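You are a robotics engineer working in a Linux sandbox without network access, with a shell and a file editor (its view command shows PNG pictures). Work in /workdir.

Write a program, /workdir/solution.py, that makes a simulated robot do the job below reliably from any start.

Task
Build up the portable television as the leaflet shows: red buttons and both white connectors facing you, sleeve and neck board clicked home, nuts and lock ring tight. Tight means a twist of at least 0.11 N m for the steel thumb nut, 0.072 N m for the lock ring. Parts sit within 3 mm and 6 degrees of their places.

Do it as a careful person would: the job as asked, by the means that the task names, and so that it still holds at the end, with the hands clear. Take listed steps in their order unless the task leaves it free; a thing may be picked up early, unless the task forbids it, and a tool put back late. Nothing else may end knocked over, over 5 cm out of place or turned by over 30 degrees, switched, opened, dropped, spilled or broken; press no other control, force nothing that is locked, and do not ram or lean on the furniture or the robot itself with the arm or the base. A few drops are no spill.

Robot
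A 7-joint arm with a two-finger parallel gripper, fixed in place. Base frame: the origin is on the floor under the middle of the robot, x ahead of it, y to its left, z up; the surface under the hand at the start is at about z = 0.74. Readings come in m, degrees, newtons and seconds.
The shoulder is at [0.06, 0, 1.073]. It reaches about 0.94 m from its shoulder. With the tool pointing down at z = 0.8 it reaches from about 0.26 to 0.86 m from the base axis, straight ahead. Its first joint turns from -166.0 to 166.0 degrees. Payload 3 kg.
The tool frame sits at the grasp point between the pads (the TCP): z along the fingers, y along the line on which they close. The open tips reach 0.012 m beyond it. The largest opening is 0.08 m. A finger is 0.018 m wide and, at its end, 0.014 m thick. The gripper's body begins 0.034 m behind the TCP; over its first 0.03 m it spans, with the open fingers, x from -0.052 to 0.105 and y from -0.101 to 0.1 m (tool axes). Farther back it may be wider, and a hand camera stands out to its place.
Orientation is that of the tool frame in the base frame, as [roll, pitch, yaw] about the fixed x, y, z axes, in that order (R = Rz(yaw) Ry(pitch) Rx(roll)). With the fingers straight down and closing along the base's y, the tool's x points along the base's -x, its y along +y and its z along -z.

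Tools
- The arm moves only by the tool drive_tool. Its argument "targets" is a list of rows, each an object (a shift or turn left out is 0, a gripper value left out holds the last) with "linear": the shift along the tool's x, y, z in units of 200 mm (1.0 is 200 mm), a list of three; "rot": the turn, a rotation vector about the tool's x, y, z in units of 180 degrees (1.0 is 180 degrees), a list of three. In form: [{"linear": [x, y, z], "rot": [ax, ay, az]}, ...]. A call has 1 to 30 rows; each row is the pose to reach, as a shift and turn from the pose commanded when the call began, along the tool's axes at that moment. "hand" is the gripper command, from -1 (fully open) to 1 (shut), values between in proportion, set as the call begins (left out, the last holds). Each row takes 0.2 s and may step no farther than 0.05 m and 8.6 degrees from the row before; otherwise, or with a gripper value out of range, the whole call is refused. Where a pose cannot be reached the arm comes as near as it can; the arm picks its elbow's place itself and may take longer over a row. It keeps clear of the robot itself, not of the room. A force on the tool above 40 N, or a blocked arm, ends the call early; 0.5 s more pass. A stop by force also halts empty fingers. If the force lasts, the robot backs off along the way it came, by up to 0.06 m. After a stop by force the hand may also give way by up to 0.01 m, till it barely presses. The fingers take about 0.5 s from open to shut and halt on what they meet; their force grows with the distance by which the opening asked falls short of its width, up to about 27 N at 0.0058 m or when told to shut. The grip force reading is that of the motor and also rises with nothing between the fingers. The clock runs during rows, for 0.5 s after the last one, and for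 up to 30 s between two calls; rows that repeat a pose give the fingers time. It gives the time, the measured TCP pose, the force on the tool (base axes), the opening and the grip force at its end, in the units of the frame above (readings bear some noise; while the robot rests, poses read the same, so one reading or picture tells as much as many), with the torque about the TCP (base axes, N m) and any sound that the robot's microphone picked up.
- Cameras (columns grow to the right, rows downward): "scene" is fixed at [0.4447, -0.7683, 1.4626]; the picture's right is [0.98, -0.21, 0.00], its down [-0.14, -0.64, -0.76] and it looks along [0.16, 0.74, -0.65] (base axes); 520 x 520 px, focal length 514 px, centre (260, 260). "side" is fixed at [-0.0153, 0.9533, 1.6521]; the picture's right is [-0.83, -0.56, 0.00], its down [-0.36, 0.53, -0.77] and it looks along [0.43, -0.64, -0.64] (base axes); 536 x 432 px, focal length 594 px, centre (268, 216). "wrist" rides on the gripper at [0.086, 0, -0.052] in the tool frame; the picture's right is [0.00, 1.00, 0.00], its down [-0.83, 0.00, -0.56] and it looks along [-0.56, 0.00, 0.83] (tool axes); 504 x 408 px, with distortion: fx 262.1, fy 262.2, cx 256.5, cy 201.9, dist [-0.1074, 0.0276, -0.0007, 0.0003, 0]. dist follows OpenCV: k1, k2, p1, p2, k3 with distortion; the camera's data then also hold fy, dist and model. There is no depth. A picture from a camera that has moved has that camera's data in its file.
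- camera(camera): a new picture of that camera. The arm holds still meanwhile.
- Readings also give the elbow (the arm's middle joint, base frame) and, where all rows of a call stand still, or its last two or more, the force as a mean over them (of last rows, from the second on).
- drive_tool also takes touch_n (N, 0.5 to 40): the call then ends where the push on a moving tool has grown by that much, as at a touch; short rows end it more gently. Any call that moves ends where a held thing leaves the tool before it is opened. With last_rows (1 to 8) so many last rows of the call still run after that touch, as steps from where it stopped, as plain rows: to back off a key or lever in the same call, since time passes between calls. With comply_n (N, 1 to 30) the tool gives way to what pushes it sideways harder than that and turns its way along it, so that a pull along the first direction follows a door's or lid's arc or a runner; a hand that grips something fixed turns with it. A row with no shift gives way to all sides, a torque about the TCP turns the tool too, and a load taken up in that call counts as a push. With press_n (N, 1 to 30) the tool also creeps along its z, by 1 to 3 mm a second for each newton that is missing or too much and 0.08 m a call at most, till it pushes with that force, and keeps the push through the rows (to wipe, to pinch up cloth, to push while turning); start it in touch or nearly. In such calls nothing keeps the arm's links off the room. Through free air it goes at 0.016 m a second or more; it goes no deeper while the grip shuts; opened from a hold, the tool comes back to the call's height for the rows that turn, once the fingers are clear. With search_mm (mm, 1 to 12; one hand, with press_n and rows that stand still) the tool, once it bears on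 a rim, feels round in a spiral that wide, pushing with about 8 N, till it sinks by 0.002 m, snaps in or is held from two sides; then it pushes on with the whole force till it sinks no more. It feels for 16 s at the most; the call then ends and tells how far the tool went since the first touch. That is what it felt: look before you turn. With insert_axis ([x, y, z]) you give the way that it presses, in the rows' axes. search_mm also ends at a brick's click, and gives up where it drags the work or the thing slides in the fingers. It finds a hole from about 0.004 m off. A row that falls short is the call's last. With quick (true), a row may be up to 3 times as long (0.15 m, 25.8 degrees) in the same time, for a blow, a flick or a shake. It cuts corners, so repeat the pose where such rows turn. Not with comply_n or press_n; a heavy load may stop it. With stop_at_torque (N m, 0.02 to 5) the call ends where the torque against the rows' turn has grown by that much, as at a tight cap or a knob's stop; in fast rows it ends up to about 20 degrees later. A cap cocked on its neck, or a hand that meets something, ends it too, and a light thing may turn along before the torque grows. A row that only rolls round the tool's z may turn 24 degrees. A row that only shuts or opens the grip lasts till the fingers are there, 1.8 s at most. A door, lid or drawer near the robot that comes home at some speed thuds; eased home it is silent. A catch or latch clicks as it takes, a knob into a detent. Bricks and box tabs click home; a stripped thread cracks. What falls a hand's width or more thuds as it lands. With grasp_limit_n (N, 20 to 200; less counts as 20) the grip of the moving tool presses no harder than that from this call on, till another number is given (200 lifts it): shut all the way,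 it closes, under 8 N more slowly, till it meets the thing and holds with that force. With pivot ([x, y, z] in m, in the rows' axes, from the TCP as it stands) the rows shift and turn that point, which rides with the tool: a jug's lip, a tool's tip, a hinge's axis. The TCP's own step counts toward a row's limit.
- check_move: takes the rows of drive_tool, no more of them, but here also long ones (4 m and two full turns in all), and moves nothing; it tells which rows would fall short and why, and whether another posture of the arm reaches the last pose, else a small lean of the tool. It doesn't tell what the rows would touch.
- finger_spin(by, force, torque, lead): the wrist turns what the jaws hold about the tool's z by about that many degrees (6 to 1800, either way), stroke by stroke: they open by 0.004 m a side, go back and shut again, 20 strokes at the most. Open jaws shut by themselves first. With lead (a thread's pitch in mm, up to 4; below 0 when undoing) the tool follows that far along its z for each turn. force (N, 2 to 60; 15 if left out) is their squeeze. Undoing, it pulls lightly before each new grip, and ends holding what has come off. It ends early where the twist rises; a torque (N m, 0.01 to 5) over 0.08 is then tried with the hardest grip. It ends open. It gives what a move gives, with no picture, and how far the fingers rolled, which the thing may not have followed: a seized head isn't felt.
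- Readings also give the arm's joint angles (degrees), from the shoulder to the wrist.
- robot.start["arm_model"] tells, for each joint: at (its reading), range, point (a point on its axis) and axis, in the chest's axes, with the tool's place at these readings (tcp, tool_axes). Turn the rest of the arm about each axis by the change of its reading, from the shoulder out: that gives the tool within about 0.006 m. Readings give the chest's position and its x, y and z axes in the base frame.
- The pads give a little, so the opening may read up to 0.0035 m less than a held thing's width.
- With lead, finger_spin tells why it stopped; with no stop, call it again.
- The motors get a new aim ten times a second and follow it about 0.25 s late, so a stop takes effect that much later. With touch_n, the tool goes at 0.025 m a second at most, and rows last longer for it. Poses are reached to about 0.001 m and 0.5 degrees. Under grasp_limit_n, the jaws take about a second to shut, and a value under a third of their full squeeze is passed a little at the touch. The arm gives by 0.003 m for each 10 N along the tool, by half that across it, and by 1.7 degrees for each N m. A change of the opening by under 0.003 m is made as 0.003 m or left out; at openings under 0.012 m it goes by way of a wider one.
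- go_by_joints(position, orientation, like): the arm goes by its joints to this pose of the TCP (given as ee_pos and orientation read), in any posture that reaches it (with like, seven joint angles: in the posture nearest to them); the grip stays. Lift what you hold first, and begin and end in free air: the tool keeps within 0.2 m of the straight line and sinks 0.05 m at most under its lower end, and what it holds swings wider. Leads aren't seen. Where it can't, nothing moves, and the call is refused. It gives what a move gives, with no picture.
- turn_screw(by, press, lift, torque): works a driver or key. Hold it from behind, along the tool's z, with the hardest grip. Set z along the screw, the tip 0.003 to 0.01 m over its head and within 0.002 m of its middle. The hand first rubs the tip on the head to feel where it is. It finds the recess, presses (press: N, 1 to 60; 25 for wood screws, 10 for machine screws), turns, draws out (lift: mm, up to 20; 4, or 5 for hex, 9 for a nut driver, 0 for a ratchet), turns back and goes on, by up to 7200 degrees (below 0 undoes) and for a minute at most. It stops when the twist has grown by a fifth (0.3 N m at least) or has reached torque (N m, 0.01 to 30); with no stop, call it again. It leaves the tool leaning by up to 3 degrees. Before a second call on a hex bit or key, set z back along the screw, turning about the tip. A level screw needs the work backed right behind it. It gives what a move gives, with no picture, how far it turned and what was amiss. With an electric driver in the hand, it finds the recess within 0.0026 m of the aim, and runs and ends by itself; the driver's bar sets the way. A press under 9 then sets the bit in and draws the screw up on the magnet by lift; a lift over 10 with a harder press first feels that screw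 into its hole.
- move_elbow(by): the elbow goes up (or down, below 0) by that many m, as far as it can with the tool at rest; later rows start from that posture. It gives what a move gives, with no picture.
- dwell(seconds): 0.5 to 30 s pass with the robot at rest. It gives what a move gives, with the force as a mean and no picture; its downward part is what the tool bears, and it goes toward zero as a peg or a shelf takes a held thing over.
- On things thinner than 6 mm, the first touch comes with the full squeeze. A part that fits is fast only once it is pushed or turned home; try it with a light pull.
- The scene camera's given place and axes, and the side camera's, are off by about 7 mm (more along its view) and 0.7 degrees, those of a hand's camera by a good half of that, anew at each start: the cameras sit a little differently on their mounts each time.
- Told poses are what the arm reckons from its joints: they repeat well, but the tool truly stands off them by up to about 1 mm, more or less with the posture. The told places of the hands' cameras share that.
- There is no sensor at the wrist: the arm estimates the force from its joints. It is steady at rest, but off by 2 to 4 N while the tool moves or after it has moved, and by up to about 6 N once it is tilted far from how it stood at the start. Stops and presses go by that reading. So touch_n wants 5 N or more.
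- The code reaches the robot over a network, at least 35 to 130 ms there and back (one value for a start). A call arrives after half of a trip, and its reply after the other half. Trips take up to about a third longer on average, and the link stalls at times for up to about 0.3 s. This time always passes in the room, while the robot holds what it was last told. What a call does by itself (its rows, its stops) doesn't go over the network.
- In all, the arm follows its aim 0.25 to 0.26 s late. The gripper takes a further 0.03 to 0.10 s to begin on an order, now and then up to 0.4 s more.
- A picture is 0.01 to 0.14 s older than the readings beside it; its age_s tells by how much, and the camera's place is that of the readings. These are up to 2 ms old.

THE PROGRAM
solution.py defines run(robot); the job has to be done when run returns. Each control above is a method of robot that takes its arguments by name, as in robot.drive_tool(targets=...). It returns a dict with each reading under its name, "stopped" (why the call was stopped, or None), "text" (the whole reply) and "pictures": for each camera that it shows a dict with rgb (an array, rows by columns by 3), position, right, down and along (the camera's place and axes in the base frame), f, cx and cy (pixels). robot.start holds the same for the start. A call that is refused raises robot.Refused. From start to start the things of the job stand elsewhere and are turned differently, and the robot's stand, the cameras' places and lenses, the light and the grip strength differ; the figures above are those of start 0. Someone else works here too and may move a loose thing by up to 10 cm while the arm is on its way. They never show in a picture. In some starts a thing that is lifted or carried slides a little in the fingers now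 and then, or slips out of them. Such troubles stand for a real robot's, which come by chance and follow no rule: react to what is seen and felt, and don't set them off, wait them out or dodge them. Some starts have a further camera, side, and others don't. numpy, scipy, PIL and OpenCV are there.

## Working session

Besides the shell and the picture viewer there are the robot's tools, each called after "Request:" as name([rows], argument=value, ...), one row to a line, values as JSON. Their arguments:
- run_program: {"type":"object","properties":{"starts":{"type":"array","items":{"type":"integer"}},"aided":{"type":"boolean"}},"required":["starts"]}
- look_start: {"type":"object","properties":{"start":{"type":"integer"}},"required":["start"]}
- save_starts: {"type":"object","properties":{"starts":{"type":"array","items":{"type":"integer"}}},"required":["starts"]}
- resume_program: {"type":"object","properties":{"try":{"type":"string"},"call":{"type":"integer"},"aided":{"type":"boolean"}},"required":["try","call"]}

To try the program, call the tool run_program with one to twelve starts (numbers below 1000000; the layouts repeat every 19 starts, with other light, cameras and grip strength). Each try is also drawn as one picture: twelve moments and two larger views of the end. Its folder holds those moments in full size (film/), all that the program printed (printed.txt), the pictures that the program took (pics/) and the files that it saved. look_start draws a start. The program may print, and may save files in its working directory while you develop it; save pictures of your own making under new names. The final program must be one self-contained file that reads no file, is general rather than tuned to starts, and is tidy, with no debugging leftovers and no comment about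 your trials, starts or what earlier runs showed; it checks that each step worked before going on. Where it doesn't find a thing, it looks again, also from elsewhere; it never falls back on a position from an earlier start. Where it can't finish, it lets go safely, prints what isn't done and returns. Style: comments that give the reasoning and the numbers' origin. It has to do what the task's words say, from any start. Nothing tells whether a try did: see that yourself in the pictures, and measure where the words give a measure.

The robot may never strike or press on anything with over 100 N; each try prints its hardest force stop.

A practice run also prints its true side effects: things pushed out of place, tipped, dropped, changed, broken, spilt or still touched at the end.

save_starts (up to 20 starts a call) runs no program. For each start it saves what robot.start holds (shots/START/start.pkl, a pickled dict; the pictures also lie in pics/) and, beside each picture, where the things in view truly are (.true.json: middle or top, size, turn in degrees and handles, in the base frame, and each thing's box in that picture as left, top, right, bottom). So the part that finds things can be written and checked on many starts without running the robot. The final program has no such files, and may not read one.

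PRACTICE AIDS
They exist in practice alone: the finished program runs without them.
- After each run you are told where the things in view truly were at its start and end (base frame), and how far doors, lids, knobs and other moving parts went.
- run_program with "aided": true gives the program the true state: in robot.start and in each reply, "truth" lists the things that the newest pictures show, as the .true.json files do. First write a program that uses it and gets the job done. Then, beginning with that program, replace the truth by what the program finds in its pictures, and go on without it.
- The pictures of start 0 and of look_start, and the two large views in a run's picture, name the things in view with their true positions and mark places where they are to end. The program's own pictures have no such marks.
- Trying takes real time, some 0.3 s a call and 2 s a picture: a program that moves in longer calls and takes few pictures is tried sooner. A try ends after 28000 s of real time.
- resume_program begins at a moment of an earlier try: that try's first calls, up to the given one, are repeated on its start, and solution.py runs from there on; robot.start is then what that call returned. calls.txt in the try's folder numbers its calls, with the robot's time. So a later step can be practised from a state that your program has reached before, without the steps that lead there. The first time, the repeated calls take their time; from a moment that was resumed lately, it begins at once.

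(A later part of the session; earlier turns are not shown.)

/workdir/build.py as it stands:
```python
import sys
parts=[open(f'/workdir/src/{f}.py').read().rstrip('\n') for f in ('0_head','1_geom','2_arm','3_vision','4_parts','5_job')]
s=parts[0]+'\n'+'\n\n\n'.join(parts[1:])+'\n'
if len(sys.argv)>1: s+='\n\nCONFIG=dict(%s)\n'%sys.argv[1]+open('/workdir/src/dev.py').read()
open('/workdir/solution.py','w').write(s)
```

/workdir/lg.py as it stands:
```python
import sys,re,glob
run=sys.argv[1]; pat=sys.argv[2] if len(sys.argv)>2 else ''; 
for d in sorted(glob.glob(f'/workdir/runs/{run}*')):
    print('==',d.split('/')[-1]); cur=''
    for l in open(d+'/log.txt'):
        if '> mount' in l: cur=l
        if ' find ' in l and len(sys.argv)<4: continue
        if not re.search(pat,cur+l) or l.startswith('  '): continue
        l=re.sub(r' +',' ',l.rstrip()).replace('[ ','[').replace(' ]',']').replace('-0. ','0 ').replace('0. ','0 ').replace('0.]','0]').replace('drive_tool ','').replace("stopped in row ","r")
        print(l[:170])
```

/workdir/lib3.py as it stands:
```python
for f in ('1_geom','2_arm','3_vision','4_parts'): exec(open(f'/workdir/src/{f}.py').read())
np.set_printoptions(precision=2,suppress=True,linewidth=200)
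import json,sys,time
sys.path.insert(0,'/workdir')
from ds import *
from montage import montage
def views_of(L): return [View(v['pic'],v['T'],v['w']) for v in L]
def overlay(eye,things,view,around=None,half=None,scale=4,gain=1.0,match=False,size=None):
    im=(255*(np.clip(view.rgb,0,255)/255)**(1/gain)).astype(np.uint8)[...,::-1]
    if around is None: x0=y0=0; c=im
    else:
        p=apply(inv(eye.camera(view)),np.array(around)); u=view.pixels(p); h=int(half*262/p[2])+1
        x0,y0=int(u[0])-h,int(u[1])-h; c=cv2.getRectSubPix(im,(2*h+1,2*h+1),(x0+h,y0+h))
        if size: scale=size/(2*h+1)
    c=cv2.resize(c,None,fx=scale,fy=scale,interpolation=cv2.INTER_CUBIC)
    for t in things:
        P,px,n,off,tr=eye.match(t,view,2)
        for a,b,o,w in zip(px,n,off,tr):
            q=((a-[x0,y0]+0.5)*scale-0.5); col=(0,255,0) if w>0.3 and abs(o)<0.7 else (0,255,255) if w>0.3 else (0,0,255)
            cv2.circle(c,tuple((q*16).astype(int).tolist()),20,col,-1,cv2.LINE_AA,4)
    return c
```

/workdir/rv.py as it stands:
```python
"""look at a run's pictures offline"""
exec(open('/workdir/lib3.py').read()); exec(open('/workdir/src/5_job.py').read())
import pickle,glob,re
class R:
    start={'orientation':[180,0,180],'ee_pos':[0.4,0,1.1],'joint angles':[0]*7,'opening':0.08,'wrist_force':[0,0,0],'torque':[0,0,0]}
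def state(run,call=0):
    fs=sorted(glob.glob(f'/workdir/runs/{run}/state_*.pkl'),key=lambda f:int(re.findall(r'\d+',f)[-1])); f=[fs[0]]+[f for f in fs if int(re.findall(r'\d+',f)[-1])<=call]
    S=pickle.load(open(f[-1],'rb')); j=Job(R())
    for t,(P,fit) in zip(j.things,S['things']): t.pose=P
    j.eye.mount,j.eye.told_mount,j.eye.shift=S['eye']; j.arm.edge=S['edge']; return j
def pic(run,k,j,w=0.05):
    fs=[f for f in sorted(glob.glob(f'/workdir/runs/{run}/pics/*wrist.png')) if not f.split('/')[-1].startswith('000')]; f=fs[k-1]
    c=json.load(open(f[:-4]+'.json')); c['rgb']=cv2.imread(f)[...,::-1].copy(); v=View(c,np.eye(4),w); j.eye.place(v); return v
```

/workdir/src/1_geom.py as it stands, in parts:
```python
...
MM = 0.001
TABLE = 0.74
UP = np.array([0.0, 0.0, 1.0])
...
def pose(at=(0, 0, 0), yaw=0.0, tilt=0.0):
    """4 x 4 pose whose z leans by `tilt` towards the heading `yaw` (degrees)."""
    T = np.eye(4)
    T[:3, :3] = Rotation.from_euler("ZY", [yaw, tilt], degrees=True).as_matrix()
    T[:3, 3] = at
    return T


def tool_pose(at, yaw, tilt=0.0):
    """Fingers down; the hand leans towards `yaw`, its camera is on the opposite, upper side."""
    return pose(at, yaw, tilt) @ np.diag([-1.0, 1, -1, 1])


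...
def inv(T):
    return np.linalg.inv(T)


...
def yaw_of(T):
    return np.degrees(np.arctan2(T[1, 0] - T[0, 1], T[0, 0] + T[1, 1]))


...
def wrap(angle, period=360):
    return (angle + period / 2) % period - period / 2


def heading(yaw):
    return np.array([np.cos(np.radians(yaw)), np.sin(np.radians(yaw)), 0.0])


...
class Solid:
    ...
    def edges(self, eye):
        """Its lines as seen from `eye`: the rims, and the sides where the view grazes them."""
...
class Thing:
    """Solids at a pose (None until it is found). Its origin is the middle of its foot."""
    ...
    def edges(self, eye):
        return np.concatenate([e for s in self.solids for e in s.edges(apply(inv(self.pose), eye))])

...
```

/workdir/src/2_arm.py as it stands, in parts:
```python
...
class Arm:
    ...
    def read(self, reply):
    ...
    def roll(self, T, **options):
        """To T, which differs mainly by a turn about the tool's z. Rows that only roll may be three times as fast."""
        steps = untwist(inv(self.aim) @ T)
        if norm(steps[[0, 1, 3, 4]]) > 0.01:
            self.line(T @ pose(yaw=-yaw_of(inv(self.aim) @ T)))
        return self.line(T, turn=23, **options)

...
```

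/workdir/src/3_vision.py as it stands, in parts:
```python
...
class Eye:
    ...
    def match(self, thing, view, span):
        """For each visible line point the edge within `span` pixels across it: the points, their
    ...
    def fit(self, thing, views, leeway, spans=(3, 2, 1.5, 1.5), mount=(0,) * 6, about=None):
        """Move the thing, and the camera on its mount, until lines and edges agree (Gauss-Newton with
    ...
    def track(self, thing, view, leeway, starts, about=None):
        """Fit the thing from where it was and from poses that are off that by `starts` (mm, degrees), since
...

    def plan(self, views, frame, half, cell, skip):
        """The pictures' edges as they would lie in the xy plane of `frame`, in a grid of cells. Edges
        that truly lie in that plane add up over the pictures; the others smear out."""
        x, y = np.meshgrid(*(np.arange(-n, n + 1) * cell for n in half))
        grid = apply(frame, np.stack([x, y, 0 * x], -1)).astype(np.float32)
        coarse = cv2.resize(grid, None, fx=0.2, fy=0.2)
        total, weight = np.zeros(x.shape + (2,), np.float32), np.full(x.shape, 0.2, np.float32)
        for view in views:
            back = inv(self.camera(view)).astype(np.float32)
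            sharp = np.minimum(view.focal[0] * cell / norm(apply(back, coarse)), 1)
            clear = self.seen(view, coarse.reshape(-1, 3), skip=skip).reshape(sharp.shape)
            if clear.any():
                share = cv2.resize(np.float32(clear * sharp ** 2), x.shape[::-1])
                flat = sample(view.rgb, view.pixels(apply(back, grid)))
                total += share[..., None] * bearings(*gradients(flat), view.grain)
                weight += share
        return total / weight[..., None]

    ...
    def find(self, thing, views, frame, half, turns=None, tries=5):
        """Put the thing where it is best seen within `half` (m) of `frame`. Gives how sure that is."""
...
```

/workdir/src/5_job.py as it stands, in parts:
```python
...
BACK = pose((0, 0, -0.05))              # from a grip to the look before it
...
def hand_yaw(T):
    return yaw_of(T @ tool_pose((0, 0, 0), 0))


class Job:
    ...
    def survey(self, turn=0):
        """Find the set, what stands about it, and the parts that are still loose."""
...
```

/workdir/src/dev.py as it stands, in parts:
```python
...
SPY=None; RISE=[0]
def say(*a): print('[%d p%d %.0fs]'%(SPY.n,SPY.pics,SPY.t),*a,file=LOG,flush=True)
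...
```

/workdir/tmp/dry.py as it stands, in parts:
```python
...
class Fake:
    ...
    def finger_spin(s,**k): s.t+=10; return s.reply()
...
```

Request:
run_program(starts=[1902,1909,1914,1917,1903,1904,1913,1915], aided=true)

```text
start 1902: the program ran to its end; ended at 1083 s after 707 calls; force stops 1, the hardest at 40 N; side effects: none; picture: runs/042_start1902/film.png
truly, at the start (base frame, m): oval speaker middle [0.934, 0.036, 0.754], turned -17.0 degrees; button board middle [0.711, -0.37, 0.768], turned -90.0 degrees; degaussing loop middle [0.533, 0.208, 0.744], turned -56.0 degrees; deflection yoke middle [0.76, 0.194, 0.766], turned 46.0 degrees; yoke clamp middle [0.786, -0.418, 0.745], turned 41.0 degrees; purity ring middle [0.635, -0.41, 0.761], turned -90.0 degrees; purity ring middle [0.555, -0.34, 0.761], turned -90.0 degrees; four-pole ring middle [0.555, -0.48, 0.761], turned -90.0 degrees; four-pole ring middle [0.635, -0.34, 0.761], turned -90.0 degrees; six-pole ring middle [0.555, -0.41, 0.761], turned -90.0 degrees; six-pole ring middle [0.635, -0.48, 0.761], turned -90.0 degrees; steel thumb nut middle [0.745, 0.112, 0.748], turned -80.0 degrees; steel thumb nut middle [0.785, -0.218, 0.748], turned 165.0 degrees; magnet sleeve middle [0.465, -0.341, 0.755], turned -4.0 degrees; lock ring middle [0.674, -0.54, 0.745], turned 105.0 degrees; neck board middle [0.816, -0.023, 0.751], turned 44.0 degrees
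truly, at the end (base frame, m): oval speaker middle [0.626, -0.225, 0.766], turned -90.0 degrees; button board middle [0.529, -0.08, 0.764], turned -90.0 degrees; degaussing loop middle [0.624, -0.082, 0.784], turned -90.0 degrees; deflection yoke middle [0.626, -0.08, 0.888], turned -90.0 degrees; yoke clamp middle [0.626, -0.085, 0.907], turned -90.0 degrees; purity ring middle [0.625, -0.08, 0.92], turned -90.0 degrees; purity ring middle [0.625, -0.08, 0.922], turned -90.0 degrees; four-pole ring middle [0.625, -0.08, 0.928], turned -90.0 degrees; four-pole ring middle [0.625, -0.08, 0.925], turned -90.0 degrees; six-pole ring middle [0.625, -0.08, 0.933], turned -90.0 degrees; six-pole ring middle [0.626, -0.08, 0.931], turned -90.0 degrees; steel thumb nut middle [0.675, -0.225, 0.762], turned -26.0 degrees; steel thumb nut middle [0.575, -0.225, 0.762], turned -123.0 degrees; magnet sleeve middle [0.625, -0.08, 0.929], turned 72.0 degrees; lock ring middle [0.625, -0.08, 0.94], turned 106.0 degrees; neck board middle [0.625, -0.08, 0.973], turned -90.0 degrees
speaker: the arm met something
end 1083 s, 85 pictures

start 1909: the program ran to its end; ended at 1037 s after 667 calls; force stops 0; side effects: none; picture: runs/042_start1909/film.png
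truly, at the start (base frame, m): oval speaker middle [0.939, 0.078, 0.754], turned 168.0 degrees; button board middle [0.711, -0.37, 0.768], turned -90.0 degrees; degaussing loop middle [0.577, 0.163, 0.744], turned 79.0 degrees; deflection yoke middle [0.748, 0.255, 0.766], turned -90.0 degrees; yoke clamp middle [0.615, -0.545, 0.745], turned 90.0 degrees; purity ring middle [0.635, -0.41, 0.761], turned -90.0 degrees; purity ring middle [0.555, -0.34, 0.761], turned -90.0 degrees; four-pole ring middle [0.555, -0.48, 0.761], turned -90.0 degrees; four-pole ring middle [0.635, -0.34, 0.761], turned -90.0 degrees; six-pole ring middle [0.555, -0.41, 0.761], turned -90.0 degrees; six-pole ring middle [0.635, -0.48, 0.761], turned -90.0 degrees; steel thumb nut middle [0.766, -0.29, 0.748], turned -111.0 degrees; steel thumb nut middle [0.769, -0.356, 0.748], turned -6.0 degrees; magnet sleeve middle [0.792, -0.429, 0.755], turned -93.0 degrees; lock ring middle [0.752, -0.543, 0.745], turned -83.0 degrees; neck board middle [0.834, 0.032, 0.751], turned 139.0 degrees
truly, at the end (base frame, m): oval speaker middle [0.624, -0.226, 0.766], turned 90.0 degrees; button board middle [0.529, -0.081, 0.764], turned -90.0 degrees; degaussing loop middle [0.624, -0.083, 0.784], turned 90.0 degrees; deflection yoke middle [0.624, -0.081, 0.888], turned -90.0 degrees; yoke clamp middle [0.624, -0.085, 0.907], turned -92.0 degrees; purity ring middle [0.625, -0.081, 0.92], turned -90.0 degrees; purity ring middle [0.625, -0.081, 0.922], turned -90.0 degrees; four-pole ring middle [0.625, -0.081, 0.928], turned -90.0 degrees; four-pole ring middle [0.625, -0.081, 0.925], turned -90.0 degrees; six-pole ring middle [0.625, -0.081, 0.931], turned -90.0 degrees; six-pole ring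 middle [0.625, -0.081, 0.933], turned -90.0 degrees; steel thumb nut middle [0.575, -0.226, 0.762], turned -44.0 degrees; steel thumb nut middle [0.675, -0.226, 0.762], turned 63.0 degrees; magnet sleeve middle [0.625, -0.081, 0.929], turned 147.0 degrees; lock ring middle [0.625, -0.081, 0.94], turned -143.0 degrees; neck board middle [0.625, -0.081, 0.973], turned -90.0 degrees
end 1037 s, 70 pictures

start 1914: the program ran to its end; ended at 935 s after 638 calls; force stops 0; side effects: none; picture: runs/042_start1914/film.png
truly, at the start (base frame, m): oval speaker middle [0.867, 0.172, 0.754], turned 139.0 degrees; button board middle [0.711, -0.27, 0.768], turned -90.0 degrees; degaussing loop middle [0.518, 0.357, 0.744], turned 99.0 degrees; deflection yoke middle [0.758, 0.382, 0.766], turned -84.0 degrees; yoke clamp middle [0.368, -0.349, 0.745], turned -103.0 degrees; purity ring middle [0.635, -0.31, 0.761], turned -90.0 degrees; purity ring middle [0.555, -0.24, 0.761], turned -90.0 degrees; four-pole ring middle [0.555, -0.38, 0.761], turned -90.0 degrees; four-pole ring middle [0.635, -0.24, 0.761], turned -90.0 degrees; six-pole ring middle [0.555, -0.31, 0.761], turned -90.0 degrees; six-pole ring middle [0.635, -0.38, 0.761], turned -90.0 degrees; steel thumb nut middle [0.44, -0.053, 0.748], turned 154.0 degrees; steel thumb nut middle [0.788, -0.36, 0.748], turned 140.0 degrees; magnet sleeve middle [0.79, -0.305, 0.755], turned -111.0 degrees; lock ring middle [0.672, -0.452, 0.745], turned -58.0 degrees; neck board middle [0.804, 0.053, 0.751], turned -138.0 degrees
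truly, at the end (base frame, m): oval speaker middle [0.624, -0.126, 0.766], turned -90.0 degrees; button board middle [0.528, 0.019, 0.764], turned -90.0 degrees; degaussing loop middle [0.625, 0.017, 0.784], turned 90.0 degrees; deflection yoke middle [0.625, 0.019, 0.888], turned -90.0 degrees; yoke clamp middle [0.625, 0.015, 0.907], turned -89.0 degrees; purity ring middle [0.625, 0.019, 0.92], turned -90.0 degrees; purity ring middle [0.624, 0.019, 0.922], turned -90.0 degrees; four-pole ring middle [0.624, 0.019, 0.928], turned -90.0 degrees; four-pole ring middle [0.624, 0.019, 0.925], turned -91.0 degrees; six-pole ring middle [0.625, 0.019, 0.933], turned -90.0 degrees; six-pole ring middle [0.625, 0.019, 0.931], turned -90.0 degrees; steel thumb nut middle [0.674, -0.126, 0.762], turned -151.0 degrees; steel thumb nut middle [0.574, -0.126, 0.762], turned -66.0 degrees; magnet sleeve middle [0.624, 0.019, 0.929], turned -21.0 degrees; lock ring middle [0.624, 0.019, 0.94], turned -7.0 degrees; neck board middle [0.624, 0.019, 0.973], turned -90.0 degrees
end 935 s, 69 pictures

start 1917: the program ran to its end; ended at 1010 s after 675 calls; force stops 0; side effects: none; picture: runs/042_start1917/film.png
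truly, at the start (base frame, m): oval speaker middle [0.842, 0.145, 0.754], turned -78.0 degrees; button board middle [0.711, -0.27, 0.768], turned -90.0 degrees; degaussing loop middle [0.474, 0.279, 0.744], turned -51.0 degrees; deflection yoke middle [0.836, 0.374, 0.766], turned -2.0 degrees; yoke clamp middle [0.844, 0.056, 0.745], turned -89.0 degrees; purity ring middle [0.634, -0.309, 0.761], turned -95.0 degrees; purity ring middle [0.555, -0.24, 0.761], turned -90.0 degrees; four-pole ring middle [0.555, -0.38, 0.761], turned -90.0 degrees; four-pole ring middle [0.635, -0.24, 0.761], turned -90.0 degrees; six-pole ring middle [0.555, -0.31, 0.761], turned -90.0 degrees; six-pole ring middle [0.635, -0.38, 0.761], turned -90.0 degrees; steel thumb nut middle [0.752, -0.03, 0.748], turned 116.0 degrees; steel thumb nut middle [0.594, -0.197, 0.748], turned 108.0 degrees; magnet sleeve middle [0.785, -0.362, 0.755], turned 24.0 degrees; lock ring middle [0.772, -0.454, 0.745], turned -113.0 degrees; neck board middle [0.728, 0.237, 0.751], turned 1.0 degrees
truly, at the end (base frame, m): oval speaker middle [0.625, -0.125, 0.766], turned -90.0 degrees; button board middle [0.529, 0.02, 0.764], turned -90.0 degrees; degaussing loop middle [0.625, 0.018, 0.784], turned -90.0 degrees; deflection yoke middle [0.625, 0.02, 0.888], turned -90.0 degrees; yoke clamp middle [0.625, 0.016, 0.907], turned -91.0 degrees; purity ring middle [0.625, 0.02, 0.92], turned -90.0 degrees; purity ring middle [0.625, 0.019, 0.922], turned -90.0 degrees; four-pole ring middle [0.625, 0.019, 0.925], turned -90.0 degrees; four-pole ring middle [0.626, 0.019, 0.928], turned -90.0 degrees; six-pole ring middle [0.626, 0.02, 0.933], turned -90.0 degrees; six-pole ring middle [0.626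, 0.02, 0.931], turned -90.0 degrees; steel thumb nut middle [0.575, -0.125, 0.762], turned -174.0 degrees; steel thumb nut middle [0.675, -0.125, 0.762], turned 118.0 degrees; magnet sleeve middle [0.625, 0.02, 0.929], turned -158.0 degrees; lock ring middle [0.625, 0.02, 0.94], turned 146.0 degrees; neck board middle [0.625, 0.02, 0.973], turned -90.0 degrees
end 1010 s, 71 pictures

start 1903: the program ran to its end; ended at 1961 s after 985 calls; force stops 0; side effects: none; picture: runs/042_start1903/film.png
truly, at the start (base frame, m): oval speaker middle [0.776, 0.258, 0.754], turned 2.0 degrees; button board middle [0.711, -0.17, 0.768], turned -90.0 degrees; degaussing loop middle [0.552, 0.379, 0.744], turned -13.0 degrees; deflection yoke middle [0.887, 0.215, 0.766], turned -38.0 degrees; yoke clamp middle [0.781, -0.04, 0.745], turned -66.0 degrees; purity ring middle [0.635, -0.21, 0.761], turned -90.0 degrees; purity ring middle [0.555, -0.14, 0.761], turned -90.0 degrees; four-pole ring middle [0.555, -0.28, 0.761], turned -90.0 degrees; four-pole ring middle [0.635, -0.14, 0.761], turned -90.0 degrees; six-pole ring middle [0.555, -0.21, 0.761], turned -90.0 degrees; six-pole ring middle [0.635, -0.28, 0.761], turned -90.0 degrees; steel thumb nut middle [0.784, -0.235, 0.748], turned -13.0 degrees; steel thumb nut middle [0.803, 0.161, 0.748], turned 172.0 degrees; magnet sleeve middle [0.629, -0.35, 0.755], turned 52.0 degrees; lock ring middle [0.449, -0.325, 0.745], turned -74.0 degrees; neck board middle [0.792, 0.385, 0.751], turned 80.0 degrees
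truly, at the end (base frame, m): oval speaker middle [0.623, -0.029, 0.766], turned 89.0 degrees; button board middle [0.529, 0.117, 0.764], turned -91.0 degrees; degaussing loop middle [0.624, 0.115, 0.784], turned -91.0 degrees; deflection yoke middle [0.625, 0.116, 0.888], turned -90.0 degrees; yoke clamp middle [0.625, 0.112, 0.907], turned -91.0 degrees; purity ring middle [0.625, 0.116, 0.92], turned -91.0 degrees; purity ring middle [0.624, 0.116, 0.922], turned -91.0 degrees; four-pole ring middle [0.625, 0.116, 0.925], turned -91.0 degrees; four-pole ring middle [0.625, 0.116, 0.928], turned -91.0 degrees; six-pole ring middle [0.625, 0.116, 0.931], turned -91.0 degrees; six-pole ring middle [0.625, 0.116, 0.933], turned -91.0 degrees; steel thumb nut middle [0.572, -0.028, 0.762], turned 70.0 degrees; steel thumb nut middle [0.672, -0.03, 0.762], turned -92.0 degrees; magnet sleeve middle [0.625, 0.116, 0.929], turned 133.0 degrees; lock ring middle [0.625, 0.116, 0.94], turned -7.0 degrees; neck board middle [0.625, 0.116, 0.973], turned -91.0 degrees
speaker: it is not where it was
thumb nut: it does not get tight
thumb nut: it does not get tight
thumb nut: it does not get tight
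end 1960 s, 126 pictures

start 1904: the program ran to its end; ended at 1090 s after 678 calls; force stops 0; side effects: none; picture: runs/042_start1904/film.png
truly, at the start (base frame, m): oval speaker middle [0.694, 0.32, 0.754], turned 165.0 degrees; button board middle [0.711, -0.27, 0.768], turned -90.0 degrees; degaussing loop middle [0.539, 0.321, 0.744], turned 82.0 degrees; deflection yoke middle [0.828, 0.239, 0.766], turned 165.0 degrees; yoke clamp middle [0.365, -0.234, 0.745], turned 117.0 degrees; purity ring middle [0.635, -0.31, 0.761], turned -90.0 degrees; purity ring middle [0.555, -0.24, 0.761], turned -90.0 degrees; four-pole ring middle [0.555, -0.38, 0.761], turned -90.0 degrees; four-pole ring middle [0.634, -0.24, 0.761], turned -93.0 degrees; six-pole ring middle [0.554, -0.31, 0.761], turned -92.0 degrees; six-pole ring middle [0.635, -0.38, 0.761], turned -90.0 degrees; steel thumb nut middle [0.773, 0.079, 0.748], turned -135.0 degrees; steel thumb nut middle [0.584, -0.441, 0.748], turned -151.0 degrees; magnet sleeve middle [0.763, -0.398, 0.755], turned -84.0 degrees; lock ring middle [0.487, -0.439, 0.745], turned -4.0 degrees; neck board middle [0.439, -0.052, 0.751], turned 61.0 degrees
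truly, at the end (base frame, m): oval speaker middle [0.625, -0.125, 0.766], turned -90.0 degrees; button board middle [0.529, 0.02, 0.764], turned -90.0 degrees; degaussing loop middle [0.624, 0.018, 0.784], turned 89.0 degrees; deflection yoke middle [0.625, 0.02, 0.888], turned -91.0 degrees; yoke clamp middle [0.625, 0.016, 0.907], turned -88.0 degrees; purity ring middle [0.624, 0.02, 0.92], turned -90.0 degrees; purity ring middle [0.624, 0.02, 0.922], turned -90.0 degrees; four-pole ring middle [0.624, 0.02, 0.925], turned -90.0 degrees; four-pole ring middle [0.624, 0.02, 0.928], turned -90.0 degrees; six-pole ring middle [0.625, 0.02, 0.933], turned -90.0 degrees; six-pole ring middle [0.625, 0.02, 0.931], turned -90.0 degrees; steel thumb nut middle [0.574, -0.125, 0.762], turned -16.0 degrees; steel thumb nut middle [0.674, -0.125, 0.762], turned -126.0 degrees; magnet sleeve middle [0.625, 0.02, 0.929], turned 96.0 degrees; lock ring middle [0.625, 0.02, 0.94], turned 54.0 degrees; neck board middle [0.625, 0.02, 0.973], turned -90.0 degrees
end 1090 s, 68 pictures

start 1913: the program ran to its end; ended at 994 s after 685 calls; force stops 0; side effects: none; picture: runs/042_start1913/film.png
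truly, at the start (base frame, m): oval speaker middle [0.751, 0.256, 0.754], turned 86.0 degrees; button board middle [0.711, -0.27, 0.768], turned -90.0 degrees; degaussing loop middle [0.515, 0.308, 0.744], turned 104.0 degrees; deflection yoke middle [0.753, 0.406, 0.766], turned -62.0 degrees; yoke clamp middle [0.36, -0.25, 0.745], turned -103.0 degrees; purity ring middle [0.635, -0.31, 0.761], turned -90.0 degrees; purity ring middle [0.555, -0.24, 0.761], turned -90.0 degrees; four-pole ring middle [0.555, -0.38, 0.761], turned -90.0 degrees; four-pole ring middle [0.635, -0.24, 0.761], turned -90.0 degrees; six-pole ring middle [0.555, -0.31, 0.761], turned -90.0 degrees; six-pole ring middle [0.635, -0.38, 0.761], turned -90.0 degrees; steel thumb nut middle [0.443, 0.021, 0.748], turned -56.0 degrees; steel thumb nut middle [0.755, -0.142, 0.748], turned 69.0 degrees; magnet sleeve middle [0.815, -0.441, 0.755], turned 159.0 degrees; lock ring middle [0.434, -0.399, 0.745], turned 92.0 degrees; neck board middle [0.907, 0.126, 0.751], turned 142.0 degrees
truly, at the end (base frame, m): oval speaker middle [0.623, -0.124, 0.766], turned 90.0 degrees; button board middle [0.528, 0.021, 0.764], turned -90.0 degrees; degaussing loop middle [0.624, 0.019, 0.784], turned 90.0 degrees; deflection yoke middle [0.625, 0.02, 0.888], turned -36.0 degrees; yoke clamp middle [0.624, 0.016, 0.907], turned -89.0 degrees; purity ring middle [0.624, 0.021, 0.92], turned -90.0 degrees; purity ring middle [0.624, 0.02, 0.922], turned -90.0 degrees; four-pole ring middle [0.624, 0.021, 0.928], turned -90.0 degrees; four-pole ring middle [0.624, 0.021, 0.925], turned -90.0 degrees; six-pole ring middle [0.624, 0.02, 0.933], turned -90.0 degrees; six-pole ring middle [0.624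, 0.021, 0.931], turned -90.0 degrees; steel thumb nut middle [0.574, -0.125, 0.762], turned -6.0 degrees; steel thumb nut middle [0.674, -0.125, 0.762], turned 153.0 degrees; magnet sleeve middle [0.624, 0.02, 0.929], turned 83.0 degrees; lock ring middle [0.624, 0.02, 0.94], turned 150.0 degrees; neck board middle [0.624, 0.02, 0.973], turned -90.0 degrees
end 994 s, 69 pictures

start 1915: the program ran to its end; ended at 1798 s after 882 calls; force stops 0; side effects: none; picture: runs/042_start1915/film.png
truly, at the start (base frame, m): oval speaker middle [0.879, 0.045, 0.754], turned 13.0 degrees; button board middle [0.711, -0.37, 0.768], turned -90.0 degrees; degaussing loop middle [0.436, 0.155, 0.744], turned -166.0 degrees; deflection yoke middle [0.828, 0.192, 0.766], turned -102.0 degrees; yoke clamp middle [0.44, -0.424, 0.745], turned 118.0 degrees; purity ring middle [0.634, -0.409, 0.761], turned -82.0 degrees; purity ring middle [0.555, -0.34, 0.761], turned -90.0 degrees; four-pole ring middle [0.555, -0.48, 0.761], turned -90.0 degrees; four-pole ring middle [0.635, -0.34, 0.761], turned -90.0 degrees; six-pole ring middle [0.555, -0.41, 0.761], turned -90.0 degrees; six-pole ring middle [0.635, -0.48, 0.761], turned -90.0 degrees; steel thumb nut middle [0.8, -0.15, 0.748], turned 41.0 degrees; steel thumb nut middle [0.481, -0.263, 0.748], turned 126.0 degrees; magnet sleeve middle [0.793, -0.249, 0.755], turned -18.0 degrees; lock ring middle [0.699, -0.547, 0.745], turned 149.0 degrees; neck board middle [0.771, -0.089, 0.751], turned 163.0 degrees
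truly, at the end (base frame, m): oval speaker middle [0.623, -0.225, 0.766], turned 89.0 degrees; button board middle [0.528, -0.079, 0.764], turned -90.0 degrees; degaussing loop middle [0.623, -0.081, 0.784], turned 89.0 degrees; deflection yoke middle [0.624, -0.08, 0.888], turned -89.0 degrees; yoke clamp middle [0.625, -0.084, 0.907], turned -89.0 degrees; purity ring middle [0.624, -0.08, 0.92], turned -91.0 degrees; purity ring middle [0.624, -0.08, 0.922], turned -91.0 degrees; four-pole ring middle [0.624, -0.08, 0.925], turned -91.0 degrees; four-pole ring middle [0.624, -0.08, 0.928], turned -91.0 degrees; six-pole ring middle [0.624, -0.08, 0.933], turned -91.0 degrees; six-pole ring middle [0.624, -0.08, 0.931], turned -91.0 degrees; steel thumb nut middle [0.673, -0.226, 0.762], turned 155.0 degrees; steel thumb nut middle [0.573, -0.225, 0.762], turned 153.0 degrees; magnet sleeve middle [0.624, -0.08, 0.929], turned 86.0 degrees; lock ring middle [0.624, -0.08, 0.94], turned 126.0 degrees; neck board middle [0.624, -0.08, 0.973], turned -90.0 degrees
thumb nut: it does not get tight
thumb nut: it does not get tight
end 1797 s, 99 pictures
```

```bash
cd /workdir && python3 an.py 042
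```

```text
== 042_start1902
  70 p18 speake * ['r1: the force on the tool passed its limit at 40 N '] [934.1 36.4 768.3] [2.3 1.6 0.3]
  70 p18 speake !! mount the arm met something
== 042_start1903
  67 p18 speake track speaker 0.11 [-6.4 -1.4 0 0 0 0.4] true [0.1 -29.7 0] yaw -1 tilt 0
  67 p18 speake track speaker 0.14 [0 0 0 0 0 0] true [0.1 -29.7 0] yaw -1 tilt 0
  67 p18 speake !! mount it is not where it was
  374 p40 thumb  !! mount it does not get tight
  472 p54 thumb  !! mount it does not get tight
  570 p68 thumb  !! mount it does not get tight
  679 p89 degaus fit television 4 0.49 [0.2 -1.2 0 0 0 -0.2]
== 042_start1904
== 042_start1909
  667 p70 neck b END button board true [0.1 -0.5 0] yaw -0 tilt 3
  667 p70 neck b END degaussing loop true [-0.7 -2.6 -2.] yaw -0 tilt 0
== 042_start1913
  76 p16 button catches 6 < lower w 59.2 F [1.1 -1.9 3.2] yaw 1 tilt 0 foot [-90.5 -0.3 14.2]
  394 p33 yoke track yoke 0.58 [0.1 0.2 0 0 0 1.1] true [-0.1 1.2 0] yaw 55 tilt 0
  394 p33 yoke track yoke 0.58 [0 0 0 0 0 1.2] true [-0.1 1.2 0] yaw 54 tilt 0
  403 p34 yoke track yoke 0.39 [-0.2 0.2 0.2 0 0 -0.1] true [-0.7 -0.4 0.2] yaw 55 tilt 0
  410 p35 yoke fit yoke 1 0.46 [0.2 -0.1 0.6 0.2 0.3 -2.5] true [1.1 0.2 0.4] yaw 54 tilt 0
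  685 p69 neck b END yoke true [1.1 0.2 0.4] yaw 54 tilt 0
== 042_start1914
  638 p69 neck b END degaussing loop true [1.3 -3. -2.] yaw 0 tilt 0
== 042_start1915
  238 p23 thumb  !! mount it does not get tight
  336 p37 thumb  !! mount it does not get tight
== 042_start1917
```

```bash
cd /workdir; python3 lg.py 042_start1915 'thumb' | cut -c1-140 | head -40; grep -c finger_spin runs/042_*/calls.txt; cat > tmp/t5.py <<'E'
exec(open('/workdir/rv.py').read())
j=state('042_start1913',390); ims=[]; c=j.parts[5]; j.things[:]=[c]
v=pic('042_start1913',33,j,0.046); 
for t in (0,55):
    c.pose=state('042_start1913',390).parts[5].pose@pose(yaw=t); print(t,j.eye.fit(c,[v],(2,2,0,0,0,3),(4,3,2,1.5)))
    ims.append(cv2.resize(overlay(j.eye,[c],v,around=c.pose[:3,3]+UP*0.025,half=0.05,size=500,gain=1.0),(500,500)))
cv2.imwrite('tmp/o.png',np.hstack(ims))
E
python3 tmp/t5.py
```

```text
== 042_start1915
[97 p21 162s] > mount thumb nut
[102 p22 167s] track thumb nut 0.57 [0.8 0.4 0 0 0 0] true [0 -0.8 0] yaw 0 tilt 0
[105 p22 171s] < grip w 17.2 F [0.8 -0.5 2.5] yaw 45 tilt 0 foot [-143.2 -182.4 0]
[111 p23 177s] track thumb nut 0.43 [0 0.2 -0.5 0 0 0] true [0.7 0.3 0.5] yaw 0 tilt 0
[113 p23 180s] * ['r3: touch'] [573.9 -225.2 775.8] [1.4 -1.3 1.5]
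[116 p23 183s] < thread True [0.1 -0.3 2.5] rise 0.0
[116 p23 183s] < lower w 16.8 F [0.1 -0.3 2.5] yaw 18 tilt 0 foot [-50 -145.6 18.9]
[238 p23 448s] !! mount it does not get tight
[238 p23 448s] > let_go
[240 p23 450s] > survey
[271 p33 490s] fit television 10 0.46 [-0.5 -1.9 0 0 0 -0.3]
[271 p33 490s] fit television 10 0.46 [-0.7 -0.1 0 0 0 -0.3]
[284 p37 506s] fit television 14 0.47 [0.1 0 0 0 0 0]
[284 p37 506s] > mount thumb nut
[290 p37 546s] < grip w 16.8 F [0.1 0 2.6] yaw 18 tilt 0 foot [-49.8 -145.5 18.9]
[336 p37 814s] !! mount it does not get tight
[336 p37 814s] > let_go
[338 p37 816s] > survey
[369 p47 858s] fit television 10 0.44 [-0.9 -2.1 0 0 0 -0.4]
[369 p47 858s] fit television 10 0.44 [-0.5 -0.3 0 0 0 -0.1]
[382 p51 874s] fit television 14 0.46 [0.2 0 0 0 0 0]
[382 p51 874s] > mount thumb nut
[388 p51 914s] < grip w 16.4 F [2.4 0.1 3.8] yaw 18 tilt 0 foot [-49.8 -145.5 18.7]
[416 p51 1074s] * finger_spin ['stopped: the twist at the wrist rose to the torque asked for'] [571.8 -224.9 775.3] [-0.5 -0.7 1.5]
[419 p52 1076s] fit television 1 0.32 [-0.2 0.1 0 0 0 -0.3]
[419 p52 1076s] fit thumb nut 1 0.42 [-0.6 0.5 0.6 -0.2 -0.8 -0] true [-0.4 0 0.3] yaw 0 tilt 0
[419 p52 1076s] > mount thumb nut
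[424 p53 1083s] track thumb nut 0.74 [0.9 -0.2 0 0 0 0] true [0.1 -0.5 0] yaw 0 tilt 0
[427 p53 1087s] < grip w 17.2 F [-0.2 -1.1 3.6] yaw -15 tilt 0 foot [177.1 -68.1 0]
[433 p54 1098s] track thumb nut 0.46 [-0.1 0.2 -0.8 0 0 -0] true [0.1 0.4 0.4] yaw 0 tilt 0
[435 p54 1100s] * ['r3: touch'] [671.9 -225.9 775.9] [0.1 1.1 2.]
[438 p54 1103s] < thread True [1.2 0.5 2.3] rise 0.0
[438 p54 1103s] < lower w 17.2 F [1.2 0.5 2.3] yaw 52 tilt 0 foot [49.6 -145.7 19.3]
[524 p54 1262s] * finger_spin ['stopped: the twist at the wrist rose to the torque asked for'] [673.3 -226.3 774.] [0.1 -0.1 1.7]
[527 p55 1265s] fit television 1 0.33 [0.2 0.4 0 0 0 -0.1]
[527 p55 1265s] fit thumb nut 1 0.38 [0.1 0.3 1.1 -0.1 0.2 -0] true [0.7 -0.3 0.3] yaw 0 tilt 0
[882 p99 1797s] END thumb nut true [0.7 -0.2 0.3] yaw 0 tilt 0
[882 p99 1797s] END thumb nut true [0.8 -0.4 0.3] yaw 0 tilt 0
runs/042_start1902/calls.txt:5
runs/042_start1903/calls.txt:52
runs/042_start1904/calls.txt:23
runs/042_start1909/calls.txt:6
runs/042_start1913/calls.txt:5
runs/042_start1914/calls.txt:5
runs/042_start1915/calls.txt:44
runs/042_start1917/calls.txt:5
0 0.5484648079209843
55 0.6246142268200435
```

View /workdir/tmp/o.png

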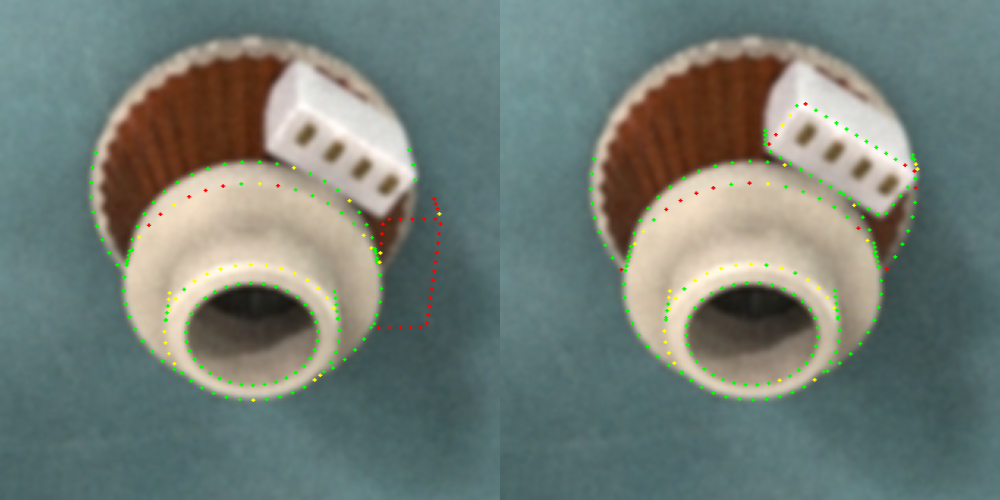

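```bash
cd /workdir && ls runs/042_start1913/pics | sed -n '8,14p'; grep -n finger_spin runs/042_start1915/calls.txt | head -6 | tr '\n' ';'; cat > tmp/e1.py <<'E'
def main(j):
    j.survey(); part=j.parts[2]; arm=j.arm; arm.aim=arm.pose
    def hand(yaw,g): return j.set.pose@part.seat@tool_pose(UP*g*MM,yaw)
    for g,t in ((21.5,.16),(21.5,.14),(21.5,.12),(21.5,.13),(21.5,.15),(19.5,.16),(19.5,.2)):
        arm.roll(hand(120,g)); t0=SPY.t
        arm.read(j.robot.finger_spin(by=80,force=10,torque=t)); arm.aim=arm.pose
        say(g,t,'%.0fs'%(SPY.t-t0),'yaw %.0f'%hand_yaw(arm.pose),arm.text[arm.text.find('fingers rolled'):].replace('\n','|'))
    print(arm.text[arm.text.find('grip'):][:60])
E
ls runs/042_start1915/*.pkl | xargs -n1 basename | tr '\n' ' '; python3 build.py "state='/workdir/runs/042_start1915/state_97.pkl',exp='/workdir/tmp/e1.py'"
```

```text
003_wrist.png
007_wrist.json
007_wrist.png
010_wrist.json
010_wrist.png
014_wrist.json
014_wrist.png
196:196 299.4 s finger_spin;199:199 309.3 s finger_spin;202:202 320.0 s finger_spin;205:205 330.7 s finger_spin;208:208 341.1 s finger_spin;211:211 351.9 s finger_spin;state_238.pkl state_284.pkl state_336.pkl state_382.pkl state_419.pkl state_43.pkl state_527.pkl state_582.pkl state_603.pkl state_62.pkl state_622.pkl state_643.pkl state_662.pkl state_682.pkl state_702.pkl state_722.pkl state_742.pkl state_762.pkl state_830.pkl state_876.pkl state_97.pkl 
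```

Request:
resume_program(try="042_start1915", call=216, aided=true)

```text
start 1915: the program ran to its end; ended at 444 s after 21 calls; force stops 0; side effects: none; picture: runs/043_start1915/film.png
truly, at the start (base frame, m): oval speaker middle [0.879, 0.045, 0.754], turned 13.0 degrees; button board middle [0.711, -0.37, 0.768], turned -90.0 degrees; degaussing loop middle [0.436, 0.155, 0.744], turned -166.0 degrees; deflection yoke middle [0.828, 0.192, 0.766], turned -102.0 degrees; yoke clamp middle [0.44, -0.424, 0.745], turned 118.0 degrees; purity ring middle [0.634, -0.409, 0.761], turned -82.0 degrees; purity ring middle [0.555, -0.34, 0.761], turned -90.0 degrees; four-pole ring middle [0.555, -0.48, 0.761], turned -90.0 degrees; four-pole ring middle [0.635, -0.34, 0.761], turned -90.0 degrees; six-pole ring middle [0.555, -0.41, 0.761], turned -90.0 degrees; six-pole ring middle [0.635, -0.48, 0.761], turned -90.0 degrees; steel thumb nut middle [0.8, -0.15, 0.748], turned 41.0 degrees; steel thumb nut middle [0.481, -0.263, 0.748], turned 126.0 degrees; magnet sleeve middle [0.793, -0.249, 0.755], turned -18.0 degrees; lock ring middle [0.699, -0.547, 0.745], turned 149.0 degrees; neck board middle [0.771, -0.089, 0.751], turned 163.0 degrees
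truly, at the end (base frame, m): oval speaker middle [0.624, -0.224, 0.766], turned 90.0 degrees; button board middle [0.528, -0.078, 0.764], turned -90.0 degrees; degaussing loop middle [0.436, 0.155, 0.744], turned -166.0 degrees; deflection yoke middle [0.828, 0.192, 0.766], turned -102.0 degrees; yoke clamp middle [0.44, -0.424, 0.745], turned 118.0 degrees; purity ring middle [0.634, -0.409, 0.761], turned -82.0 degrees; purity ring middle [0.555, -0.34, 0.761], turned -90.0 degrees; four-pole ring middle [0.555, -0.48, 0.761], turned -90.0 degrees; four-pole ring middle [0.635, -0.34, 0.761], turned -90.0 degrees; six-pole ring middle [0.555, -0.41, 0.761], turned -90.0 degrees; six-pole ring middle [0.635, -0.48, 0.761], turned -90.0 degrees; steel thumb nut middle [0.8, -0.15, 0.748], turned 41.0 degrees; steel thumb nut middle [0.574, -0.224, 0.762], turned 166.0 degrees; magnet sleeve middle [0.793, -0.249, 0.755], turned -18.0 degrees; lock ring middle [0.699, -0.547, 0.745], turned 149.0 degrees; neck board middle [0.771, -0.089, 0.751], turned 163.0 degrees
grip_force: 0.0
joint angles: [-31.4, 32.5, 6.9, 123.3, -8.8
end 444 s, 0 pictures
```

```bash
cd /workdir && python3 lg.py 043 | grep -v '\* finger' | cut -c1-170
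```

```text
== 043_start1915
[3 p0 374s] 21.5 0.16 8s yaw 40 fingers rolled: 80.0|strokes: 2
[6 p0 385s] 21.5 0.14 8s yaw 40 fingers rolled: 80.0|strokes: 2
[9 p0 399s] 21.5 0.12 12s yaw 93 fingers rolled: 23.0|strokes: 2|stopped: the twist at the wrist rose to the torque asked for
[12 p0 414s] 21.5 0.13 13s yaw 92 fingers rolled: 30.0|strokes: 2|stopped: the twist at the wrist rose to the torque asked for
[15 p0 424s] 21.5 0.15 8s yaw 40 fingers rolled: 80.0|strokes: 2
[18 p0 434s] 19.5 0.16 8s yaw 40 fingers rolled: 80.0|strokes: 2
[21 p0 444s] 19.5 0.2 8s yaw 40 fingers rolled: 80.0|strokes: 2
```

```bash
cd /workdir && sed -i 's/for g,t in .*/for g,t in ((20,.16),(20,.2),(15,.16),(30,.16),(30,.2),(30,.25),(20,.16),(20,.14)):/; s/hand(120,g)/hand(120,21.5)/; s/force=10/force=g/' tmp/e1.py && python3 - <<'E'
def sub(a,b):
    global s
    assert s.count(a)>=1,a
    s=s.replace(a,b)
s=open('src/3_vision.py').read()
sub('    def plan(self','''    def aim(self, thing, views):
        """Turn a thing that is round or square but for one small solid, its last, until that solid's lines lie
        on edges. Points on edges speak for a heading, points in view but on no edge against it.
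        Gives by how many points the best heading leads those that differ from it by 20 degrees or more."""
        at, mark = thing.pose, Thing("mark", thing.solids[-1:])
        turns, votes = np.arange(0, 360, 90 if thing.square else 3), []
        for turn in turns:
            thing.pose = mark.pose = at @ pose(yaw=turn)
            found = [self.match(mark, view, 3)[3:] for view in views]
            votes.append(sum((trust * np.exp(-(offsets / 2.5) ** 2) - 0.2).sum() for offsets, trust in found))
        best = turns[np.argmax(votes)]
        thing.pose = at @ pose(yaw=best)
        return max(votes) - max(np.array(votes)[np.abs(wrap(turns - best)) >= 20])

    def plan(self''')
open('src/3_vision.py','w').write(s)
E
cat > tmp/t6.py <<'E'
exec(open('/workdir/rv.py').read())
import os
for d in sorted(glob.glob('runs/039*')+glob.glob('runs/042*')):
    run=d.split('/')[1]; out=[]; last=None; stage=0
    for l in open(d+'/log.txt'):
        if '> mount' in l: stage=0; c0=int(l[1:].split()[0])
        if '< grip' in l: stage+=1
        if 'put_down' in l: stage+=1
        m=re.match(r'\[(\d+) p(\d+) .*track (yoke|clamp|neck board) .* yaw (\S+)',l)
        if not m or stage%2 or m[2]==last: continue
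        last=m[2]; j=state(run,c0); part=next(p for p in j.parts if p.name==m[3]); part.square=m[3]=='neck board'
        v=pic(run,int(m[2]),j,part.width+0.016); j.things[:]=[part]
        if stage:
            G=v.hand.pose@inv(BACK); part.pose=pose((*G[:2,3],TABLE),hand_yaw(G))
        p0=part.pose; j.eye.track(part,v,(3,3,0,0,0,5*part.square),[(*4*heading(a),0,0,0) for a in range(0,360,60)]); lead=j.eye.aim(part,[v])
        rel=yaw_of(inv(p0)@part.pose); side=wrap(yaw_of(part.pose)+(-90 if m[3]=='clamp' else 180)-hand_yaw(v.hand.pose)-180)
        out.append('%s%s %.0f(%s) at%.0f L%.0f'%(m[3][0],'*'*(stage>0),rel,m[4],side,lead))
    print(run[-4:],' | '.join(out))
E
python3 tmp/t6.py; python3 build.py "state='/workdir/runs/042_start1915/state_97.pkl',exp='/workdir/tmp/e1.py'"
```

```text
1900 y -147(-1) at-12 L3 | y* -24(0) at-24 L0 | c -3(0) at57 L4 | c* -57(-12) at33 L1 | n 0(-0) at-0 L31 | n* 90(-0) at90 L21
1901 
1906 y 0(1) at-135 L2 | c -0(-0) at135 L3 | n -2(-0) at-92 L28
1910 y -0(0) at-45 L14 | y* 90(1) at90 L10 | c -0(1) at135 L4 | n -0(-0) at-0 L29
1902 y 0(0) at90 L10 | c 24(1) at69 L0 | c* -90(0) at0 L2 | n -0(0) at180 L25
1903 y -0(0) at-105 L0 | y* 156(0) at156 L1 | c -153(1) at-38 L1 | n -0(0) at171 L10 | n* 90(0) at90 L4
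1904 y 150(-0) at-30 L0 | c 0(3) at-180 L0 | n 0(-0) at90 L24
1909 y 0(-0) at-0 L20 | c 3(-2) at-177 L0 | n -0(-0) at180 L27
1913 y 57(55) at-33 L14 | c 0(1) at-0 L2 | n -0(0) at90 L25 | n* 91(-1) at91 L25
1914 y 0(-0) at-0 L24 | c 0(-0) at-0 L5 | n 0(-1) at0 L29
1915 y 0(0) at-90 L12 | c -3(0) at177 L1 | n -0(0) at-75 L35 | n* -4(-0) at-4 L5 | n* -90(-0) at-90 L26
1917 y 0(1) at45 L10 | y* 66(0) at66 L0 | c -0(1) at180 L1 | n 0(-0) at90 L20
```

Request:
resume_program(try="042_start1915", call=216, aided=true)

```text
start 1915: the program ran to its end; ended at 465 s after 24 calls; force stops 0; side effects: none; picture: runs/044_start1915/film.png
truly, at the start (base frame, m): oval speaker middle [0.879, 0.045, 0.754], turned 13.0 degrees; button board middle [0.711, -0.37, 0.768], turned -90.0 degrees; degaussing loop middle [0.436, 0.155, 0.744], turned -166.0 degrees; deflection yoke middle [0.828, 0.192, 0.766], turned -102.0 degrees; yoke clamp middle [0.44, -0.424, 0.745], turned 118.0 degrees; purity ring middle [0.634, -0.409, 0.761], turned -82.0 degrees; purity ring middle [0.555, -0.34, 0.761], turned -90.0 degrees; four-pole ring middle [0.555, -0.48, 0.761], turned -90.0 degrees; four-pole ring middle [0.635, -0.34, 0.761], turned -90.0 degrees; six-pole ring middle [0.555, -0.41, 0.761], turned -90.0 degrees; six-pole ring middle [0.635, -0.48, 0.761], turned -90.0 degrees; steel thumb nut middle [0.8, -0.15, 0.748], turned 41.0 degrees; steel thumb nut middle [0.481, -0.263, 0.748], turned 126.0 degrees; magnet sleeve middle [0.793, -0.249, 0.755], turned -18.0 degrees; lock ring middle [0.699, -0.547, 0.745], turned 149.0 degrees; neck board middle [0.771, -0.089, 0.751], turned 163.0 degrees
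truly, at the end (base frame, m): oval speaker middle [0.624, -0.224, 0.766], turned 90.0 degrees; button board middle [0.529, -0.078, 0.764], turned -90.0 degrees; degaussing loop middle [0.436, 0.155, 0.744], turned -166.0 degrees; deflection yoke middle [0.828, 0.192, 0.766], turned -102.0 degrees; yoke clamp middle [0.44, -0.424, 0.745], turned 118.0 degrees; purity ring middle [0.634, -0.409, 0.761], turned -82.0 degrees; purity ring middle [0.555, -0.34, 0.761], turned -90.0 degrees; four-pole ring middle [0.555, -0.48, 0.761], turned -90.0 degrees; four-pole ring middle [0.635, -0.34, 0.761], turned -90.0 degrees; six-pole ring middle [0.555, -0.41, 0.761], turned -90.0 degrees; six-pole ring middle [0.635, -0.48, 0.761], turned -90.0 degrees; steel thumb nut middle [0.8, -0.15, 0.748], turned 41.0 degrees; steel thumb nut middle [0.574, -0.224, 0.762], turned 159.0 degrees; magnet sleeve middle [0.793, -0.249, 0.755], turned -18.0 degrees; lock ring middle [0.699, -0.547, 0.745], turned 149.0 degrees; neck board middle [0.771, -0.089, 0.751], turned 163.0 degrees
grip_force: 0.0
joint angles: [-31.2, 32.2, 6.7, 123.5, -8.8
end 465 s, 0 pictures
```

```bash
cd /workdir && python3 lg.py 044 | grep -v '\* finger' | cut -c1-170
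```

```text
== 044_start1915
[3 p0 374s] 20 0.16 8s yaw 40 fingers rolled: 80.0|strokes: 2
[6 p0 385s] 20 0.2 8s yaw 40 fingers rolled: 80.0|strokes: 2
[9 p0 402s] 15 0.16 16s yaw 71 fingers rolled: 80.0|strokes: 2
[12 p0 417s] 30 0.16 12s yaw 92 fingers rolled: 23.0|strokes: 2|stopped: the twist at the wrist rose to the torque asked for
[15 p0 434s] 30 0.2 15s yaw 49 fingers rolled: 61.0|strokes: 3|stopped: the twist at the wrist rose to the torque asked for
[18 p0 444s] 30 0.25 8s yaw 40 fingers rolled: 80.0|strokes: 2
[21 p0 454s] 20 0.16 8s yaw 40 fingers rolled: 80.0|strokes: 2
[24 p0 465s] 20 0.14 8s yaw 40 fingers rolled: 80.0|strokes: 2
```

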